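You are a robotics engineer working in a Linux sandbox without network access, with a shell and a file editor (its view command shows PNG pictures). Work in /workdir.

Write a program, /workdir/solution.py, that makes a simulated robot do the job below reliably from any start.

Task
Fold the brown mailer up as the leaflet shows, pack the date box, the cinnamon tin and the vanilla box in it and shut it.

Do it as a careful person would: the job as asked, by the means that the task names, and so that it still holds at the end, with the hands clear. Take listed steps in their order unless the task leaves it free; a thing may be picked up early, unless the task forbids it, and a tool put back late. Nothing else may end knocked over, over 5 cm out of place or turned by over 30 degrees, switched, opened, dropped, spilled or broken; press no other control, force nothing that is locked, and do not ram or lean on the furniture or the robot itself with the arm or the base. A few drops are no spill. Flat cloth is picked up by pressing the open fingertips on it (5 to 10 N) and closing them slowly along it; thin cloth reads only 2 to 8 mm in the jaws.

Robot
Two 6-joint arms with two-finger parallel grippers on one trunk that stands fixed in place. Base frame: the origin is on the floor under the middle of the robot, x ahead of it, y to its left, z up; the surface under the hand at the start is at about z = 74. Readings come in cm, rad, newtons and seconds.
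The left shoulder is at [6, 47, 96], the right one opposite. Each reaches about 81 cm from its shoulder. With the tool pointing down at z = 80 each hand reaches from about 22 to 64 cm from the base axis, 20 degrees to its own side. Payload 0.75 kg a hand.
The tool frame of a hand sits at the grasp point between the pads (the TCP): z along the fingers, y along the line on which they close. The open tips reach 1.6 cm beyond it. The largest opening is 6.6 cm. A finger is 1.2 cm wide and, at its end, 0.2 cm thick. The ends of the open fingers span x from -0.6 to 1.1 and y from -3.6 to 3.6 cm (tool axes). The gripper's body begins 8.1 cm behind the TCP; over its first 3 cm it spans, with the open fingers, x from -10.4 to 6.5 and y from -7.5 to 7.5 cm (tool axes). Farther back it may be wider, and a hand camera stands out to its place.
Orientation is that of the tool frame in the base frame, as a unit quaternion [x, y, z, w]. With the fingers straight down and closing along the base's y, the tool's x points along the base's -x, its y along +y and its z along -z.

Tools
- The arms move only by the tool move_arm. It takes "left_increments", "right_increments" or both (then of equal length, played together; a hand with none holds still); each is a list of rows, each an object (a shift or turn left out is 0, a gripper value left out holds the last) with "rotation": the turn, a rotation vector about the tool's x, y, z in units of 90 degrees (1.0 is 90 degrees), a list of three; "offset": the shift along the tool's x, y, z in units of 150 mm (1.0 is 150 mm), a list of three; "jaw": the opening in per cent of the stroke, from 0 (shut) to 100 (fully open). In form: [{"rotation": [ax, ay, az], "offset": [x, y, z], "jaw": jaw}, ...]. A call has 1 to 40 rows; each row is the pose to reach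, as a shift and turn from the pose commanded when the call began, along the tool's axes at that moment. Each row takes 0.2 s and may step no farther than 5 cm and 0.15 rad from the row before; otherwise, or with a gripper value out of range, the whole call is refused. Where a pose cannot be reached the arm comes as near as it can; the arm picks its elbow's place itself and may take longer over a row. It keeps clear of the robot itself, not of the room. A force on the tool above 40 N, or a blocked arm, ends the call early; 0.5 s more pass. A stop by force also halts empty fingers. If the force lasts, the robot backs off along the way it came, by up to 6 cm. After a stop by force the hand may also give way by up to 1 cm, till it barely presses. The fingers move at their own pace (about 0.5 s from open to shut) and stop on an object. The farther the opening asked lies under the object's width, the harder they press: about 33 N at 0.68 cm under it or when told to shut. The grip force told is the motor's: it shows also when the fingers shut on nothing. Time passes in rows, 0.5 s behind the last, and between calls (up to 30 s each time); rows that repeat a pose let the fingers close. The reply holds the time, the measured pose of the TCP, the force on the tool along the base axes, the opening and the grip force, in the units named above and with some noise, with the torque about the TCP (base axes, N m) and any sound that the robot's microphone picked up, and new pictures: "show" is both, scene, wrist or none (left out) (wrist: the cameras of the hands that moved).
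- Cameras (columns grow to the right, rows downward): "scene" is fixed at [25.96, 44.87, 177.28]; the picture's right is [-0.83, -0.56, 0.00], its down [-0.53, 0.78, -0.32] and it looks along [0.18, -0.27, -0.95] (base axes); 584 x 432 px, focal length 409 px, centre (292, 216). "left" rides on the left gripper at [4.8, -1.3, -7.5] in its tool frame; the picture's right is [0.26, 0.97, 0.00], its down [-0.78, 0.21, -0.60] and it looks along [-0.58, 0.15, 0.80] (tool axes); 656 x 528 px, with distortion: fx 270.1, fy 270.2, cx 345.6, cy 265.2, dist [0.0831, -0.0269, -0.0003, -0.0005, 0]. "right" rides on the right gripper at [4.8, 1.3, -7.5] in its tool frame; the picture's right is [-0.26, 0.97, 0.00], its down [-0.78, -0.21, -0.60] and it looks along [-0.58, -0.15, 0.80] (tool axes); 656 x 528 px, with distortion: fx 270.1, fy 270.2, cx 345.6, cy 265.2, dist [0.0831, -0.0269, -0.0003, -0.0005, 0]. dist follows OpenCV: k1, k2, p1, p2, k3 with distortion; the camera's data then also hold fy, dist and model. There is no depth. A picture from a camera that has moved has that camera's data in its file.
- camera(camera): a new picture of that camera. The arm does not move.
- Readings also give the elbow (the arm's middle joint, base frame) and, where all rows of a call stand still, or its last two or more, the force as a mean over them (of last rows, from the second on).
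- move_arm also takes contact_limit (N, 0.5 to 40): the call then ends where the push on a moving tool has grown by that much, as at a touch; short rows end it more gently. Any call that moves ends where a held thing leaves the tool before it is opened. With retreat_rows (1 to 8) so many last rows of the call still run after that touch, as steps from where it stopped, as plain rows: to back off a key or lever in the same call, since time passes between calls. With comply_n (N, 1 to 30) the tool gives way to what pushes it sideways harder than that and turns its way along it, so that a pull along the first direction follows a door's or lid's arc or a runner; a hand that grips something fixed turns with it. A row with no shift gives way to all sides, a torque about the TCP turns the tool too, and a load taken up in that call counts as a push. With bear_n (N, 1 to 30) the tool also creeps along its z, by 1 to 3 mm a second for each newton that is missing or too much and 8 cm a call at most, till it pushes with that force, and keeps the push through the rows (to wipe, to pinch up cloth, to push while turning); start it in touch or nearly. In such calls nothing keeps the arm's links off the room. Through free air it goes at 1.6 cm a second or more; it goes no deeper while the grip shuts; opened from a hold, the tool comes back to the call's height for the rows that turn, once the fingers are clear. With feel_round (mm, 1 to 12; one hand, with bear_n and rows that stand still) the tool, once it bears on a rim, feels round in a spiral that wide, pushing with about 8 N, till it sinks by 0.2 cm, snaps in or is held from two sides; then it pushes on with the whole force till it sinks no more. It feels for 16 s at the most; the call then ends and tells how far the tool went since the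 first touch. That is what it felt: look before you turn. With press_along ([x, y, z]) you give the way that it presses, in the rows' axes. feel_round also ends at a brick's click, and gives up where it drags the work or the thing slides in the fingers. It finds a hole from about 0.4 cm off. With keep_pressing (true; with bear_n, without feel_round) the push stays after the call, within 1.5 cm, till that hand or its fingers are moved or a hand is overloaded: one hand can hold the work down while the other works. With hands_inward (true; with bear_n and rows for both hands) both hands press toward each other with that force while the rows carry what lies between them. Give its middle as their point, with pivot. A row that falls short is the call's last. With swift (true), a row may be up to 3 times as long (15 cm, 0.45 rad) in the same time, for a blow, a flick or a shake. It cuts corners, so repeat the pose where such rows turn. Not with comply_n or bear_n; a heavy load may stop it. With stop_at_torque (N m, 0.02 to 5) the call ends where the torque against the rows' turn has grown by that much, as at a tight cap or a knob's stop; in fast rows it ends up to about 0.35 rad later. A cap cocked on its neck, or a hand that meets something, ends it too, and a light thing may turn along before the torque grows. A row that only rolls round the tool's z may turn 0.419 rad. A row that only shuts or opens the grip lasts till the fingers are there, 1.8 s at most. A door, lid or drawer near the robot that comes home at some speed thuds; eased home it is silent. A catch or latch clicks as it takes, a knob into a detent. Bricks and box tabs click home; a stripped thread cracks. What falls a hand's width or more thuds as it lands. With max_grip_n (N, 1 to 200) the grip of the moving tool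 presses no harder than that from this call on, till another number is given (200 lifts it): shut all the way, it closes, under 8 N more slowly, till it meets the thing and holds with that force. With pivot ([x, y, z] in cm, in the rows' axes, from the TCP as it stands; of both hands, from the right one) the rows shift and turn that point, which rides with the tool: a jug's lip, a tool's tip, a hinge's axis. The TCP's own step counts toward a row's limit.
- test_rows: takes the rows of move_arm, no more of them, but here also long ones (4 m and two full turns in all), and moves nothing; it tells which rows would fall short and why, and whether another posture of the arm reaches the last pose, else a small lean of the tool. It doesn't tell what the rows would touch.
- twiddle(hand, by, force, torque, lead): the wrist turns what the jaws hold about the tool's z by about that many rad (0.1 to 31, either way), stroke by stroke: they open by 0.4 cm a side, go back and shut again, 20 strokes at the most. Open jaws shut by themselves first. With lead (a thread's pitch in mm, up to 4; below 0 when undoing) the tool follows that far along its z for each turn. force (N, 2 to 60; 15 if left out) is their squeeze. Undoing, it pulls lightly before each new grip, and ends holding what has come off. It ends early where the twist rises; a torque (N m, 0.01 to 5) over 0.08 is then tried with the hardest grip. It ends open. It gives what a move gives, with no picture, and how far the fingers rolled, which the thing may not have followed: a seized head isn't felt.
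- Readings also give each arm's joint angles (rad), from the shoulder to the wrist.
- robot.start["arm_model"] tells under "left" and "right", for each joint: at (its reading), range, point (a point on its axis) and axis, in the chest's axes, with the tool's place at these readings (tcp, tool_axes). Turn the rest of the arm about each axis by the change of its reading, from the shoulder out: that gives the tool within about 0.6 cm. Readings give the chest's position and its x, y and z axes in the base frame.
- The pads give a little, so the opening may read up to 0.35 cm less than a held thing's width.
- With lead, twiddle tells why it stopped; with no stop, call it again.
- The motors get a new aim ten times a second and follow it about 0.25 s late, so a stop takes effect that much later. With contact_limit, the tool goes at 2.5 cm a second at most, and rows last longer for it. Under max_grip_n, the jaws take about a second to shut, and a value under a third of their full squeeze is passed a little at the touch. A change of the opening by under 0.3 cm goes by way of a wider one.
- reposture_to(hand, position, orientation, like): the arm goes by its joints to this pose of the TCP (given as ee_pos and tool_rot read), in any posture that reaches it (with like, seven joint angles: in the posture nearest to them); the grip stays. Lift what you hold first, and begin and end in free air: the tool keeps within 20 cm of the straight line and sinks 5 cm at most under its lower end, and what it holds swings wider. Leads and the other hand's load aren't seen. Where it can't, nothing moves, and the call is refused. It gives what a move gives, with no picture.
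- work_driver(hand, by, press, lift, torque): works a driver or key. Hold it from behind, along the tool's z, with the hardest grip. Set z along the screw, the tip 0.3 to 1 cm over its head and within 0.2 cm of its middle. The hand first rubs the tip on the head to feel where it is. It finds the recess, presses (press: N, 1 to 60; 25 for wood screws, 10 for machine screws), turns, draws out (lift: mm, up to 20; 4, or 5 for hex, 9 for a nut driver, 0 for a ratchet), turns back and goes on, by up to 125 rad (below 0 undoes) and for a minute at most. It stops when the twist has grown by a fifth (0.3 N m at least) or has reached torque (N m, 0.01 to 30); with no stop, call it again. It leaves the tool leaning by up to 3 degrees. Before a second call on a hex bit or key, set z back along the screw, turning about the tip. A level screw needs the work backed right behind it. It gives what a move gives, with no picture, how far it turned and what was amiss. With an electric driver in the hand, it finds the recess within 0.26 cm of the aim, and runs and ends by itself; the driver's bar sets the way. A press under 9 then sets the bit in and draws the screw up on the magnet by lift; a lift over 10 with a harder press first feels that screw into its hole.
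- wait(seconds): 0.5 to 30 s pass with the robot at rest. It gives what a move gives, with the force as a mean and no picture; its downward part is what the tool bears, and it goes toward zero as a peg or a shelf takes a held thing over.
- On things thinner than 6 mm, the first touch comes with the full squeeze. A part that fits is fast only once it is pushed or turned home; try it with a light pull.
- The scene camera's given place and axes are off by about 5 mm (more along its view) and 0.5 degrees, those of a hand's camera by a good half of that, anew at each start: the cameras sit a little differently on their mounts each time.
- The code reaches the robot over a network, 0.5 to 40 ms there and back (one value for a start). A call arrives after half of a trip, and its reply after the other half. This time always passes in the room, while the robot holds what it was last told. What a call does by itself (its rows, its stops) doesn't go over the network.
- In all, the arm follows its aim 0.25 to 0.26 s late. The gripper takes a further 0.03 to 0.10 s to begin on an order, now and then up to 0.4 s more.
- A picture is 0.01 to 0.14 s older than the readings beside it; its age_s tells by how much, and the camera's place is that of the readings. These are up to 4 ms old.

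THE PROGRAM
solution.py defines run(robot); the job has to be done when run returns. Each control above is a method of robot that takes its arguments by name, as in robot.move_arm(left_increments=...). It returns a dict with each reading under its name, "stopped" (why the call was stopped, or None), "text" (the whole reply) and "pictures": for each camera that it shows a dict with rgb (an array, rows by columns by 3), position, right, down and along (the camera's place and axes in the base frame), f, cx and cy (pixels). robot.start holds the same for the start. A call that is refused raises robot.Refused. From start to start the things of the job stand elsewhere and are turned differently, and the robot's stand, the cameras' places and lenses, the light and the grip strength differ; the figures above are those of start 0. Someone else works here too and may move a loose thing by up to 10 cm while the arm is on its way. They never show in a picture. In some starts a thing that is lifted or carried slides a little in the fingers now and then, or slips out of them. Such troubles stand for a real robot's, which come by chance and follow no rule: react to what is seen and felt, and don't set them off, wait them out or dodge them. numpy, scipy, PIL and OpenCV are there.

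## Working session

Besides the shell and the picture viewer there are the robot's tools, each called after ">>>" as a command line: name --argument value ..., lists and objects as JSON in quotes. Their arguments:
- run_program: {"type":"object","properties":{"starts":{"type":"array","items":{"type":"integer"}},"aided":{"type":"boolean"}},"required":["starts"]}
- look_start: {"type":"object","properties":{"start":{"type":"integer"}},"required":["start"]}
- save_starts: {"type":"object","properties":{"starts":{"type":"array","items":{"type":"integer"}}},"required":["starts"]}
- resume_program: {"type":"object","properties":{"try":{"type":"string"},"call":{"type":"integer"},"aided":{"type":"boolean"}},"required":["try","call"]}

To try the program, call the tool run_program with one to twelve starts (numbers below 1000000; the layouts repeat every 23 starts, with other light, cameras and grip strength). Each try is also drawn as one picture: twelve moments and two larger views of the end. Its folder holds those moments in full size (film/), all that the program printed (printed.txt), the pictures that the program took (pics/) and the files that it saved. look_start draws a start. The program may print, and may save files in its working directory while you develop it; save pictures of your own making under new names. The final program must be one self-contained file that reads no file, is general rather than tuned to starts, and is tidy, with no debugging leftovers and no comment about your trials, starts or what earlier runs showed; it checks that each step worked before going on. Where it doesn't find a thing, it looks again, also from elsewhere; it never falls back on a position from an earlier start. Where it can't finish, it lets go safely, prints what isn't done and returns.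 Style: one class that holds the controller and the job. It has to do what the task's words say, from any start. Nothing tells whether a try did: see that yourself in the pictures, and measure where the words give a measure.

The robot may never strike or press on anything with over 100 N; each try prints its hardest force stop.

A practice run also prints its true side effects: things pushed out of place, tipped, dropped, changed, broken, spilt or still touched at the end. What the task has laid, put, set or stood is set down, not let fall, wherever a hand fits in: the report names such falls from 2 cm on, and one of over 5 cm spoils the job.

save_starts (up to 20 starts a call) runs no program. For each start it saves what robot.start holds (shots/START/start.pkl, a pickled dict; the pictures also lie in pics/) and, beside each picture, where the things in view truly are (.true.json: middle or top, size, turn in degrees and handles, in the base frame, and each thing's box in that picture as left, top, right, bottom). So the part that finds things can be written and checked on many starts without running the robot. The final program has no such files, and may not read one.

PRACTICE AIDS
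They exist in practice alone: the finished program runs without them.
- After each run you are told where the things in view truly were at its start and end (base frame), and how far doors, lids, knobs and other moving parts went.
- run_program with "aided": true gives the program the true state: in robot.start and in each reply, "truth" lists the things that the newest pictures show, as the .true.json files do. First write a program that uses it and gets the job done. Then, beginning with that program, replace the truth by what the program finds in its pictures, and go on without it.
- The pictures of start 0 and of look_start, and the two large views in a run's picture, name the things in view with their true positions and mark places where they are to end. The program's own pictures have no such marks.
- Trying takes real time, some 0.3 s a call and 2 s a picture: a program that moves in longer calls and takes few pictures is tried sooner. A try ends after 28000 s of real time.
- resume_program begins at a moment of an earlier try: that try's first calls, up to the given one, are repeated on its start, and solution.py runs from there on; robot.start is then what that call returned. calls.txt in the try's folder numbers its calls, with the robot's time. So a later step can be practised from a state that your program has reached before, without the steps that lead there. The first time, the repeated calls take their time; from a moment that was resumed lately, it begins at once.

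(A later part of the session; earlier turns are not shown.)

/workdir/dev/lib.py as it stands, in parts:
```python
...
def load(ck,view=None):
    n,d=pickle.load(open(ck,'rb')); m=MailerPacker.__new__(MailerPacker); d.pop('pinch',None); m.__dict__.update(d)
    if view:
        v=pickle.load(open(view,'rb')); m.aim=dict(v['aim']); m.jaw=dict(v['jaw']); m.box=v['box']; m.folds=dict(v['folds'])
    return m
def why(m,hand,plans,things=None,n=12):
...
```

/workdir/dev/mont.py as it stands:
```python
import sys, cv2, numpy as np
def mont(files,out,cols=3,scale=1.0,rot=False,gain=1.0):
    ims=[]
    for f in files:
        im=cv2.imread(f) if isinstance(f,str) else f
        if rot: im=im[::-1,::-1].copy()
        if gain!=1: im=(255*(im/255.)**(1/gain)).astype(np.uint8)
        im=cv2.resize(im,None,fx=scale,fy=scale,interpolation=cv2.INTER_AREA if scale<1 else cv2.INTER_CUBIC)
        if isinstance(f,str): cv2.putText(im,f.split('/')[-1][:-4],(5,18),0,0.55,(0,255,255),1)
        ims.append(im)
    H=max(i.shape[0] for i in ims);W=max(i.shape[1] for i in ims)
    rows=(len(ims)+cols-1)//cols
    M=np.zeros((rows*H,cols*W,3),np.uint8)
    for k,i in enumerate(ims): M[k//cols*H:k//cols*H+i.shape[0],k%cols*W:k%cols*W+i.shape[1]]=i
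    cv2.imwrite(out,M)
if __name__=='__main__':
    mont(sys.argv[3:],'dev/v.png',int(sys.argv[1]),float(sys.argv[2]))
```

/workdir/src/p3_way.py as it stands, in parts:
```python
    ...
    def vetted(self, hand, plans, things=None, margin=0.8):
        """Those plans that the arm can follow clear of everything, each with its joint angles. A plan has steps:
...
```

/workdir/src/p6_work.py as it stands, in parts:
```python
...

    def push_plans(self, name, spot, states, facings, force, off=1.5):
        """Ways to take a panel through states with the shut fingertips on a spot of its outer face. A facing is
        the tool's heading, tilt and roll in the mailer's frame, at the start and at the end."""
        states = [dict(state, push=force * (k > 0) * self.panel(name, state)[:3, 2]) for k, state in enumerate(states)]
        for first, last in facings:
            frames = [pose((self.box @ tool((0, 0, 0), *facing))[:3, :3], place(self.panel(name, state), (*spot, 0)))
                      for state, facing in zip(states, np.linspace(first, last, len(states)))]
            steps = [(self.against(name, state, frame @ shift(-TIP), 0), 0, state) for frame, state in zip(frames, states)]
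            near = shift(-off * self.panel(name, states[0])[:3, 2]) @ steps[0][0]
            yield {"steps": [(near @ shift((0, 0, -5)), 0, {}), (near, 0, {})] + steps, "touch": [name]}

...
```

View /workdir/dev/v.png

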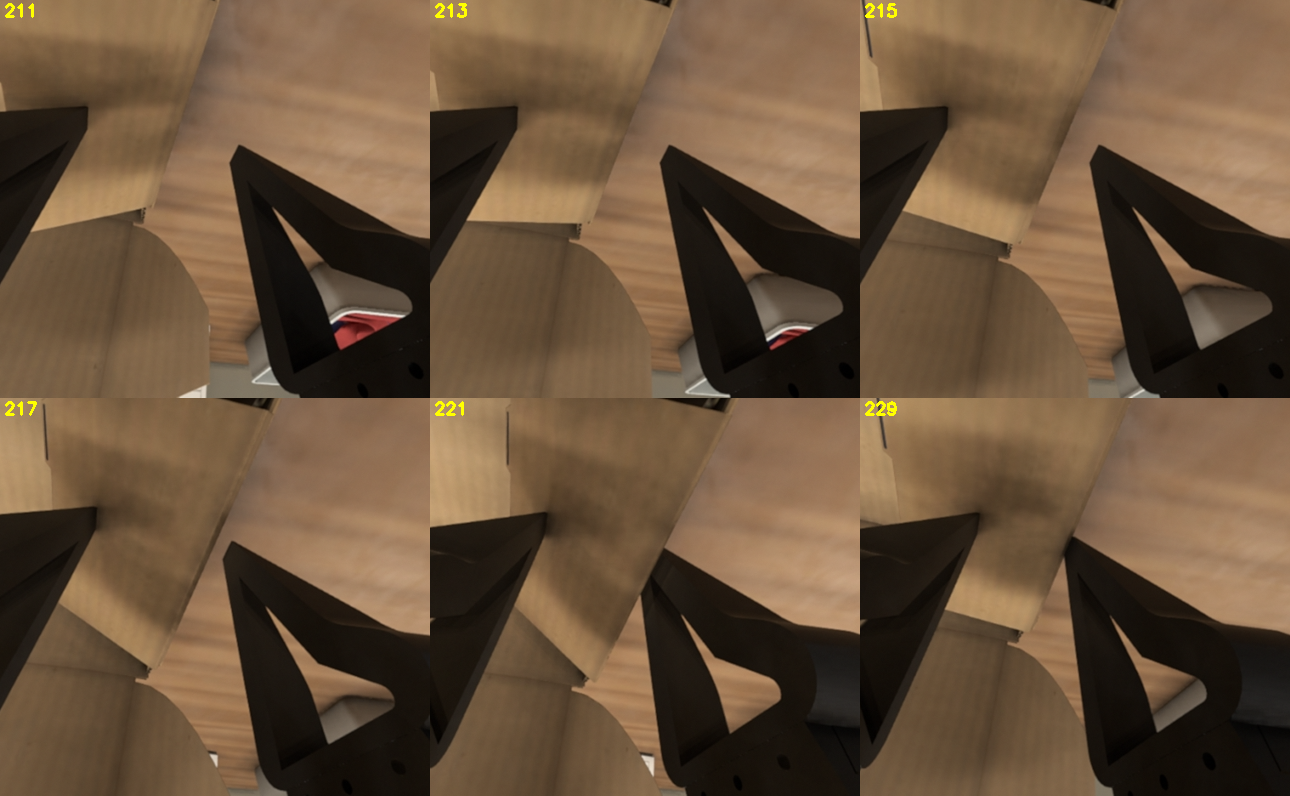

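```bash
cd /workdir
cat > dev/a.py <<'E'
from lib import *
m=load('/workdir/runs/033_start1/ck_pressed.pkl')
fac=[((h,t,r),)*2 for t in (50,55,60) for h in (195,180,210) for r in (0,-90,90)]
m.folds['back']=138
m.aim['right']=next(m.vetted('right',m.push_plans('lid',(8.3,15.5),[{'back':138}],fac,0)))['chain'][-1]; m.jaw['right']=0
for h,t0,t1 in ((-60,25,5),(-45,25,10),(-30,35,10),(-90,15,0)):
  for r in (0,90,180,-90):
    print(h,t0,t1,r); why(m,'left',m.push_plans('back',(-2,12.3),[{'back':a} for a in np.linspace(128,174,6)],[((h,t0,r),(h,t1,r))],10))
E
cd dev; python3 a.py
```

```text
Traceback (most recent call last):
  File "/workdir/dev/a.py", line 5, in <module>
    m.aim['right']=next(m.vetted('right',m.push_plans('lid',(8.3,15.5),[{'back':138}],fac,0)))['chain'][-1]; m.jaw['right']=0
                   ~~~~^^^^^^^^^^^^^^^^^^^^^^^^^^^^^^^^^^^^^^^^^^^^^^^^^^^^^^^^^^^^^^^^^^^^^^^
StopIteration
```

```bash
cd /workdir; python3 - <<'E'
p='/workdir/src/p6_work.py'; s=open(p).read()
s=s.replace('facings, force, off=1.5):','facings, force, off=1.5, also=()):').replace('''+ steps, "touch": [name]}''','''+ steps, "touch": [name, *also]}''')
open(p,'w').write(s)
E
cd dev; sed -i "s/fac,0)))/fac,0,also=['right wing'])))/; s/,10))$/,10,also=['lid']))/" a.py; python3 a.py
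```

```text
-60 25 5 0
z [-0.09 -0.01 -1.  ] lee 0.28 clear [5.6 4.5 3.  3.3 2.8 2.1 1.4 0.6]
  lee -0.08 step 7 joint 3 swing 0.16
-60 25 5 90
z [-0.09 -0.01 -1.  ] lee 0.44 clear [6.6 4.9 3.  3.6 3.  2.3 1.5 0.6]
  lee -0.08 step 7 joint 3 swing 0.16
-60 25 5 180
z [-0.09 -0.01 -1.  ] lee 0.42 clear [6.7 4.5 2.7 3.4 2.8 2.2 1.5 0.6]
  lee -0.08 step 7 joint 3 swing 0.16
-60 25 5 -90
z [-0.09 -0.01 -1.  ] lee 0.43 clear [6.1 4.1 2.9 3.6 3.  2.3 1.5 0.6]
  lee -0.08 step 7 joint 3 swing 0.16
-45 25 10 0
z [-0.16 -0.06 -0.98] lee 0.45 clear [5.1 4.  2.3 3.2 2.7 2.2 1.3 0.6]
  lee 0.02 step 7 joint 3 swing 0.15
-45 25 10 90
z [-0.16 -0.06 -0.98] lee 0.48 clear [7.  5.1 1.7 3.1 3.1 2.3 1.6 0.7]
  lee 0.02 step 7 joint 3 swing 0.15
-45 25 10 180
z [-0.16 -0.06 -0.98] lee 0.46 clear [7.5 4.6 2.3 3.2 2.7 2.2 1.3 0.6]
  lee 0.01 step 7 joint 3 swing 0.15
-45 25 10 -90
z [-0.16 -0.06 -0.98] lee 0.47 clear [6.9 5.1 2.1 3.  3.1 2.3 1.6 0.7]
  lee 0.02 step 7 joint 3 swing 0.15
-30 35 10 0
z [-0.14 -0.1  -0.98] lee 0.45 clear [6.3 3.8 1.4 2.5 2.6 2.  1.5 0.6]
z [-0.14 -0.1  -0.98] lee 0.06 clear [6.3 3.8 1.4 2.5 2.6 2.  1.5 0.6]
-30 35 10 90
z [-0.14 -0.1  -0.98] lee 0.44 clear [6.4 3.3 0.6 1.7 2.8 2.3 1.6 0.6]
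z [-0.14 -0.1  -0.98] lee 0.06 clear [6.4 3.3 0.6 1.7 2.8 2.3 1.6 0.6]
-30 35 10 180
z [-0.14 -0.1  -0.98] lee 0.42 clear [6.3 3.8 1.4 2.5 2.6 2.  1.5 0.6]
z [-0.14 -0.1  -0.98] lee 0.06 clear [6.3 3.8 1.4 2.5 2.6 2.  1.5 0.6]
-30 35 10 -90
z [-0.14 -0.1  -0.98] lee 0.42 clear [6.3 3.9 1.7 2.6 3.  2.3 1.6 0.6]
z [-0.14 -0.1  -0.98] lee 0.06 clear [6.3 3.9 1.7 2.6 3.  2.3 1.6 0.6]
-90 15 0 0
  lee -0.09 step 1 joint 5 swing 0.15
  lee -0.14 step 7 joint 3 swing 0.15
-90 15 0 90
z [-0.  0. -1.] lee 0.53 clear [4.7 4.7 2.7 3.6 3.3 2.4 1.6 0.7]
  lee -0.14 step 7 joint 3 swing 0.15
-90 15 0 180
z [-0.  0. -1.] lee 0.51 clear [4.1 4.1 2.6 3.5 3.2 2.5 1.6 0.7]
  lee -0.14 step 7 joint 3 swing 0.15
-90 15 0 -90
z [-0.  0. -1.] lee 0.53 clear [2.8 2.  1.8 1.  1.7 1.8 1.6 0.7]
  lee -0.14 step 7 joint 3 swing 0.15
```

```bash
cd /workdir; ls src dev runs; wc -l src/*.py dev/*.py
```

```text
dev:
a.py
b.py
base0.py
base1.py
blank_mean.png
build.py
c.py
cal1.py
cal2.py
cal27.pkl
e1.py
e10.py
e11.py
e12.py
e13.py
e14.py
e2.py
e3.py
e4.py
e5.py
e6.py
e7.py
e8.py
e9.py
flatfit.py
geo.py
harness.py
k2.py
kin.py
lag.py
lay.py
lib.py
m0.png
m1.png
misc1.py
mont.py
show.py
stiff.py
t1.py
t2.py
tips.py
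v.png
v2.png
z0.png

runs:
003_start5
004_start0
005_start1
006_start1
007_start1
008_start1
009_start1
010_start13
010_start27
011_start0
011_start1
012_start1
013_start1
014_start1
015_start1
016_start1
017_start1
018_start1
019_start1
020_start1
021_start1
022_start1
023_start1
024_start0
025_start0
026_start0
027_start0
028_start0
029_start1
030_start1
031_start1
032_start1
033_start1
034_start1
035_start1
036_start1
037_start1

src:
p0_head.py
p1_arm.py
p2_see.py
p3_way.py
p5_fold.py
p6_work.py
   203 src/p0_head.py
   142 src/p1_arm.py
   147 src/p2_see.py
   182 src/p3_way.py
   181 src/p5_fold.py
    99 src/p6_work.py
     8 dev/a.py
     8 dev/b.py
    41 dev/base0.py
    21 dev/base1.py
    11 dev/build.py
    19 dev/c.py
    22 dev/cal1.py
    29 dev/cal2.py
    21 dev/e1.py
     9 dev/e10.py
    17 dev/e11.py
    12 dev/e12.py
    23 dev/e13.py
    11 dev/e14.py
    22 dev/e2.py
    19 dev/e3.py
     6 dev/e4.py
    20 dev/e5.py
    12 dev/e6.py
    22 dev/e7.py
     8 dev/e8.py
    10 dev/e9.py
    42 dev/flatfit.py
    26 dev/geo.py
    70 dev/harness.py
    18 dev/k2.py
    26 dev/kin.py
    21 dev/lag.py
    17 dev/lay.py
    46 dev/lib.py
    28 dev/misc1.py
    17 dev/mont.py
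    16 dev/show.py
    17 dev/stiff.py
     9 dev/t1.py
     7 dev/t2.py
    35 dev/tips.py
  1720 total
```

```bash
cd /workdir; cat src/p0_head.py src/p1_arm.py
```

```text
"""Folds a roll-end mailer from its flat blank, packs three goods in it and shuts it.

Lengths are in cm and poses are 4 x 4 matrices. The mailer's frame lies on the table under the middle of
its floor: u runs to its right, v toward its lid.
"""
import contextlib
import itertools

import cv2
import numpy as np
from scipy.ndimage import map_coordinates
from scipy.optimize import least_squares
from scipy.spatial import ConvexHull, cKDTree
from scipy.spatial.distance import cdist
from scipy.spatial.transform import Rotation

HANDS = ("left", "right")
SIDE = {"left": -1, "right": 1}
OTHER = {"left": "right", "right": "left"}
TABLE = 74.0
STAND_FRONT, STAND_BOTTOM, STAND_TOP = 17.7, 77.1, 83.5
UP = np.array([0.0, 0.0, 1.0])

# The arm: links, joint ranges, stiffness (N m per rad) and friction (rad); sag and further friction
# grow with the lever (cm) that the hand's weight has on a joint.
UPPER_ARM, FOREARM, HAND_LENGTH = np.array([5.956, 0.0, 30.0]), 30.0, 19.97
LOW = np.array([-3.0, -1.77, 0.35, -3.0, -1.79, -3.0])
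HIGH = np.array([3.0, 1.19, 3.05, 3.0, 2.15, 3.0])
STIFFNESS = np.array([70.0, 240.0, 240.0, 60.0, 110.0, 50.0])
FRICTION = np.radians([0.22, 0.12, 0.26, 0.15, 0.08, 0.25])
SAG_PER_LEVER, FRICTION_PER_LEVER = np.radians(0.021), np.radians(0.008)
STROKE = 6.6
OVERBEND = 110
TIP = np.array([0.4, 0.0, 1.6])

# The outline of the open fingers' ends as the left hand's camera sees it, in the plane of the tips.
FINGER_OUTLINES = ([(-1.37, -3.78), (-0.12, -3.33), (0.92, -3.33), (0.59, -4.28)],
                   [(0.59, 4.53), (0.89, 3.28), (-0.12, 3.28), (-1.44, 4.16)])

# The blank: the right half of its outline, and its panels as parent, crease point, outward way and shape.
CARD = 0.3
HALF_OUTLINE = [(1.3, -13.45), (10, -13.45), (10.1, -13.3), (13.4, -13.15), (15.75, -11.7), (15.75, -6.65),
                (15.5, -6.45), (15.5, -6.15), (17.63, -6.15), (17.63, -5.85), (25.5, -5.55), (25.5, 5.55),
                (17.63, 5.85), (17.63, 6.15), (15.5, 6.15), (15.5, 6.45), (15.75, 6.65), (15.75, 11.7),
                (13.4, 13.15), (10, 13.35), (9.3, 13.6), (10.5, 13.9), (12, 14.8), (14, 16.7), (15.65, 18.9),
                (15.65, 22.5), (9.3, 24.8), (9.3, 25.39), (8.8, 25.39), (8.8, 30.4), (8.3, 31.65), (7, 32.2),
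                (0, 32.2)]
PANELS = {
    "floor": (None, (0, 0), (1, 0), [(-10.32, -6.15), (10.32, -6.15), (10.32, 6.15), (-10.32, 6.15)]),
    "front": ("floor", (0, -6.15), (0, -1), [(-10, -13.45), (10, -13.45), (10, -6.15), (-10, -6.15)]),
    "back": ("floor", (0, 6.15), (0, 1), [(-10, 6.15), (10, 6.15), (10, 13.48), (-10, 13.48)]),
    "lid": ("back", (0, 13.48), (0, 1), [(-9.3, 13.48), (9.3, 13.48), (9.3, 25.39), (-9.3, 25.39)]),
    "flap": ("lid", (0, 25.39), (0, 1), [(-8.8, 25.39), (8.8, 25.39), (8.8, 30.4), (8.3, 31.65), (7, 32.2),
                                         (-7, 32.2), (-8.3, 31.65), (-8.8, 30.4)]),
}
SIDE_PANELS = {
    "front ear": ("front", 10.0, [(10, -13.3), (13.4, -13.15), (15.75, -11.7), (15.75, -6.5), (10, -6.45)]),
    "back ear": ("back", 10.0, [(10, 6.45), (15.75, 6.5), (15.75, 11.7), (13.4, 13.15), (10, 13.3)]),
    "outer": ("floor", 10.32, [(10.32, -6.15), (17.63, -6.15), (17.63, 6.15), (10.32, 6.15)]),
    "top": ("outer", 17.63, [(17.63, -5.85), (18.31, -5.85), (18.31, 5.85), (17.63, 5.85)]),
    "inner": ("top", 18.31, [(18.31, -5.85), (25.5, -5.55), (25.5, 5.55), (18.31, 5.85)]),
    "wing": ("lid", 9.17, [(9.17, 13.6), (10.5, 13.9), (12, 14.8), (14, 16.7), (15.65, 18.9), (15.65, 22.5),
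                           (9.17, 24.8)]),
}
PANELS.update({
    f"{side} {name}": (f"{side} {parent}" if parent in SIDE_PANELS else parent, (sign * crease, 0), (sign, 0),
                       [(sign * u, v) for u, v in shape[::sign]])
    for side, sign in SIDE.items() for name, (parent, crease, shape) in SIDE_PANELS.items()})


def unit(vector):
    vector = np.asarray(vector, float)
    return vector / np.linalg.norm(vector, axis=-1, keepdims=True)


def pose(rotation=np.eye(3), position=(0, 0, 0)):
    matrix = np.eye(4)
    matrix[:3, :3], matrix[:3, 3] = rotation, position
    return matrix


def turn(axis, degrees, point=(0, 0, 0)):
    """The turn about an axis through a point."""
    rotation = Rotation.from_rotvec(unit(axis) * np.radians(degrees)).as_matrix()
    return pose(rotation, point - rotation @ point)


def shift(vector):
    return pose(position=vector)


def nudge(six):
    """The pose given by three shifts and a rotation vector."""
    return pose(Rotation.from_rotvec(six[3:]).as_matrix(), six[:3])


def on_table(x, y, yaw):
    return nudge(np.array([x, y, TABLE, 0, 0, yaw]))


def place(frame, points):
    return np.asarray(points, float) @ frame[:3, :3].T + frame[:3, 3]


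def tool(point, heading, tilt, roll=0.0, tip=TIP):
    """The tool pose with `tip` at `point`: the fingers point `tilt` degrees from straight down toward
    `heading`; without roll they close level, and the camera is on the side that the hand leans to."""
    frame = turn(UP, heading) @ turn((0, 1, 0), 180 - tilt) @ turn(UP, roll)
    return shift(point) @ frame @ shift(-np.asarray(tip))


def between(start, end, step=2.5, angle=0.1):
    """Evenly spaced poses after `start` up to `end`."""
    spin = Rotation.from_matrix(start[:3, :3].T @ end[:3, :3]).as_rotvec()
    way = end[:3, 3] - start[:3, 3]
    count = int(max(np.linalg.norm(way) / step, np.linalg.norm(spin) / angle)) + 1
    return [pose(start[:3, :3] @ Rotation.from_rotvec(spin * part).as_matrix(), start[:3, 3] + way * part)
            for part in np.arange(1, count + 1) / count]


def about_z(angle):
    cos, sin = np.cos(angle), np.sin(angle)
    return np.array([[cos, -sin, 0], [sin, cos, 0], [0, 0, 1]])


def about_y(angle):
    cos, sin = np.cos(angle), np.sin(angle)
    return np.array([[cos, 0, sin], [0, 1, 0], [-sin, 0, cos]])


def along_edges(corners, step, shortest=1.0):
    """Points along a counter-clockwise line of corners, with the outward normals there."""
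    points, normals = [], []
    for a, b in zip(np.array(corners[:-1], float), np.array(corners[1:], float)):
        length = np.linalg.norm(b - a)
        if length >= shortest:
            count = max(round(length / step), 1)
            points += [a + (b - a) * (k + 1) / (count + 1) for k in range(count)]
            normals += [np.array([b[1] - a[1], a[0] - b[0]]) / length] * count
    return np.c_[points, np.zeros(len(points))], np.c_[normals, np.zeros(len(points))]


def panel_frames(folds):
    """Where each panel of the flat blank goes when the creases stand at these angles (degrees)."""
    frames = {None: np.eye(4)}
    for name, (parent, crease, way, _) in PANELS.items():
        frames[name] = frames[parent] @ turn((way[1], -way[0], 0), folds.get(name, 0.0), (*crease, CARD / 2))
    return frames


def scatter(shape, step=1.3):
    """Points on the rim and all over the face of a flat panel."""
    rim = along_edges(shape + shape[:1], step, 0.1)[0][:, :2]
    grid = np.mgrid[-27:27:step, -15:33:step].reshape(2, -1).T
    face = [point for point in grid if cv2.pointPolygonTest(np.float32(shape), tuple(point), False) > 0]
    points = np.vstack([shape, rim, *face])
    return np.c_[points, np.full(len(points), CARD / 2)]


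PANEL_POINTS = {name: scatter(panel[3]) for name, panel in PANELS.items()}
PANEL_RIMS = {name: ConvexHull(panel[3]).equations for name, panel in PANELS.items()}


def over_panel(name, points, margin=0.0):
    """Which points of the blank's drawing lie over a panel."""
    return (points[..., :2] @ PANEL_RIMS[name][:, :2].T + PANEL_RIMS[name][:, 2]).max(-1) < margin


def solid(near, far, slices=4):
    """A tapered box between two rectangles (z, x from, x to, y from, y to): points in it, and its planes."""
    points = np.array([(x, y, z) for z, x0, x1, y0, y1 in np.linspace(near, far, slices)
                       for x in np.linspace(x0, x1, 3) for y in np.linspace(y0, y1, 3)])
    return points, np.unique(ConvexHull(points).equations.round(6), axis=0)


# One half of the hand in the tool's frame: a finger (from its pad), the rail, two cameras and the motor.
FINGER, FINE_FINGER = (solid((1.6, -0.12, 0.92, 0, 0.15), (-8.1, -2.2, 2.6, 0, 4.2), slices) for slices in (4, 50))
PALM = [solid((-8.1, -2, 2, -1, 7.5), (-10.5, -2, 2, -1, 7.5)),
        solid((-7, 3.5, 6.5, -1, 3), (-10, 1, 6.5, -1, 3)),
        solid((-9, -10.4, -4.5, -1, 2.5), (-14.5, -10.4, -1, -1, 2.5)),
        solid((-10.5, -3.3, 3.3, -1, 3.3), (-23, -3.5, 3.5, -1, 3.5))]
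ARM_RADIUS = 4.5
NOTHING = np.zeros((0, 4))


def balls(points, radius=0.0):
    return np.c_[points, np.full(len(points), radius)]


def project(view, points):
    """Pixels of points in a view: a picture with its camera's pose under "pose"."""
    local = (np.asarray(points, float) - view["pose"][:3, 3]) @ view["pose"][:3, :3]
    x, y = np.moveaxis(local[..., :2] / np.maximum(local[..., 2:], 1e-3), -1, 0)
    k1, k2 = view.get("dist", (0, 0))[:2]
    square = np.minimum(x * x + y * y, 3.0)
    scale = 1 + k1 * square + k2 * square ** 2
    return np.stack([view["f"] * x * scale + view["cx"], view.get("fy", view["f"]) * y * scale + view["cy"]], -1)


def sample(image, pixels, order=1):
    return map_coordinates(image, [pixels[..., 1], pixels[..., 0]], order=order, output=np.float32)


class MailerPacker:
    """The controller of the two arms, and the job."""

    def __init__(self, robot):
        self.robot = robot
        self.reply = robot.start
        self.shoulder = {hand: np.array([6.0, -47.0 * SIDE[hand], 96.0]) for hand in HANDS}
        self.zero = {hand: np.zeros(6) for hand in HANDS}
        self.mount = {camera: np.zeros(6) for camera in HANDS + ("scene",)}
        self.aim = {hand: self.joints(hand) for hand in HANDS}
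        self.sent = {hand: self.forward(hand, self.aim[hand]) for hand in HANDS}
        self.way = {hand: np.zeros(6) for hand in HANDS}
        self.push = {hand: np.zeros(3) for hand in HANDS}
        self.jaw = {hand: STROKE for hand in HANDS}
        self.box = None
        self.folds = {name: 0.0 for name in PANELS}
        self.clutter = np.zeros((0, 3))

    # ------------------------------------------------------------------------------------- kinematics

    def joints(self, hand):
        """The joint angles as they truly are."""
        return np.delete(self.reply[f"{hand}_joint angles"], 2) + self.zero[hand]

    def links(self, hand, q):
        """The tool's pose, and a point on each joint's axis with that axis."""
        sign, shoulder = SIDE[hand], self.shoulder[hand]
        base = about_z(sign * q[0])
        forearm = base @ about_y(q[1] + q[2])
        fork = forearm @ about_z(sign * q[3])
        flange = fork @ about_y(q[4]) @ about_z(sign * q[5])
        elbow = shoulder + base @ about_y(q[1]) @ UPPER_ARM
        wrist = elbow + FOREARM * forearm[:, 2]
        points = np.array([shoulder, shoulder, elbow, wrist, wrist, wrist])
        axes = np.array([sign * UP, base[:, 1], base[:, 1], sign * forearm[:, 2], fork[:, 1], sign * flange[:, 2]])
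        return pose(flange, wrist + HAND_LENGTH * flange[:, 2]), points, axes

    def forward(self, hand, q):
        return self.links(hand, q)[0]

    def postures(self, hand, target):
        """The two sets of joint angles that give a pose, one for each way of bending the wrist."""
        sign, upper = SIDE[hand], np.linalg.norm(UPPER_ARM)
        crank = np.arctan2(UPPER_ARM[0], UPPER_ARM[2])
        x, y, z = wrist = target[:3, 3] - HAND_LENGTH * target[:3, 2] - self.shoulder[hand]
        bend = np.arccos(np.clip((wrist @ wrist - upper ** 2 - FOREARM ** 2) / (2 * upper * FOREARM), -1, 1))
        lean = np.arctan2(np.hypot(x, y), z) - np.arctan2(FOREARM * np.sin(bend), upper + FOREARM * np.cos(bend))
        swing = np.arctan2(y, x)
        rest = (about_z(swing) @ about_y(lean + bend)).T @ target[:3, :3]
        return [np.array([sign * swing, lean - crank, bend + crank, sign * np.arctan2(k * rest[1, 2], k * rest[0, 2]),
                          k * np.arccos(np.clip(rest[2, 2], -1, 1)), sign * np.arctan2(k * rest[2, 1], -k * rest[2, 0])])
                for k in (1, -1)]

    def track(self, hand, q, waypoints, step=2.5, angle=0.1):
        """The joint angles along straight lines through the waypoints, starting from `q`."""
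        chain, last = [q], self.forward(hand, q)
        for waypoint in waypoints:
            for target in between(last, waypoint, step, angle):
                changes = [(option - chain[-1] + np.pi) % (2 * np.pi) - np.pi for option in self.postures(hand, target)]
                chain.append(chain[-1] + min(changes, key=lambda change: np.abs(change).sum()))
            last = waypoint
        return np.array(chain)

    @staticmethod
    def leeway(chain):
        """How far (rad) a track stays from the joints' limits and from a sudden swing of the wrist."""
        swing = np.abs(np.diff(chain, axis=0)).max(initial=0)
        return min((chain - LOW).min(), (HIGH - chain).min(), 0.7 - swing)

    def here(self, hand):
        """The tool's true pose."""
        return self.forward(hand, self.joints(hand))

    def aimed(self, hand):
        return self.forward(hand, self.aim[hand])

    # ----------------------------------------------------------------------------------------- motion

    def order(self, hand, q, push):
        """The pose to command so that the soft joints come to `q` and the tool pushes with `push` (N)."""
        frame, points, axes = self.links(hand, q)
        torques = np.cross(axes, place(frame, TIP) - points) @ push / 100
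        levers = np.cross(axes, place(frame, (0, 0, -12)) - points) @ -UP
        lag = SAG_PER_LEVER * levers - (FRICTION + FRICTION_PER_LEVER * np.abs(levers)) * self.way[hand]
        return self.forward(hand, q - self.zero[hand] - lag + torques / STIFFNESS)

    def steer(self, hand, q, moving=True):
        """Notes the way that each joint has been moving, which its friction works against."""
        self.way[hand] = np.clip(self.way[hand] + moving * (q - self.aim[hand]) / 0.002, -1, 1)
        self.aim[hand] = q

    def move(self, hand, *waypoints, push=(0, 0, 0), jaw=None, step=2.5, hold=0, **options):
        """Moves the tool in straight lines. Its push and its opening change evenly to `push` and `jaw`, which
        are given for each waypoint or for all."""
        waypoints = waypoints or [self.aimed(hand)]
        jaws = np.broadcast_to(self.jaw[hand] if jaw is None else jaw, len(waypoints))
        orders, openings = [self.sent[hand]], []
        for waypoint, force, opening in zip(waypoints, np.broadcast_to(push, (len(waypoints), 3)), jaws):
            chain = self.track(hand, self.aim[hand], [waypoint], step)
            if (chain < LOW - 0.05).any() or (chain > HIGH + 0.04).any():
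                self.resume(hand)
                raise RuntimeError(f"the {hand} hand cannot reach")
            for q, part in zip(chain[1:], np.linspace(self.push[hand], force, len(chain))[1:]):
                self.steer(hand, q)
                orders += between(orders[-1], self.order(hand, q, part), max(1.5 * step, 1.5), 0.14)
            openings += list(np.linspace(self.jaw[hand], opening, len(orders) - len(openings))[1:])
            self.push[hand], self.jaw[hand] = np.array(force, float), float(opening)
        orders = list(zip(orders[1:], openings))
        return self.play(hand, orders + orders[-1:] * hold, options)

    def play(self, hand, orders, options):
        """Sends poses and openings as rows. Returns why they were stopped, if they were."""
        while orders:
            back, rows = np.linalg.inv(self.sent[hand]), []
            while orders and len(rows) < 40 and not (rows and np.linalg.norm(rows[-1]["rotation"]) > 1.6):
                self.sent[hand], opening = orders.pop(0)
                row = back @ self.sent[hand]
                rows.append({"offset": (row[:3, 3] / 15).tolist(), "jaw": float(np.clip(100 * opening / STROKE, 0, 100)),
                             "rotation": (Rotation.from_matrix(row[:3, :3]).as_rotvec() / (np.pi / 2)).tolist()})
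            self.reply = self.robot.move_arm(**{f"{hand}_increments": rows}, **options)
            if self.reply["stopped"] or "out of reach" in self.reply["text"]:
                self.resume(hand)
                return self.reply["stopped"] or "out of reach"
        return None

    def resume(self, hand):
        """After a stop the robot takes the measured pose as its command."""
        self.aim[hand], self.push[hand] = self.joints(hand), np.zeros(3)
        self.sent[hand] = self.forward(hand, self.aim[hand] - self.zero[hand])

    def swing(self, hand, goal):
        """Goes to these joint angles by turning all joints evenly."""
        for q in np.linspace(self.aim[hand], goal, int(np.abs(goal - self.aim[hand]).max() / 1.0) + 2)[1:]:
            self.steer(hand, q)
            self.sent[hand] = target = self.order(hand, q, np.zeros(3))
            self.reply = self.robot.reposture_to(
                hand=hand, position=target[:3, 3].tolist(), like=np.insert(q, 2, 0).tolist(),
                orientation=Rotation.from_matrix(target[:3, :3]).as_quat().tolist())
            if self.reply["stopped"]:
                self.resume(hand)
                raise RuntimeError(f"the {hand} arm was stopped on its way")
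```

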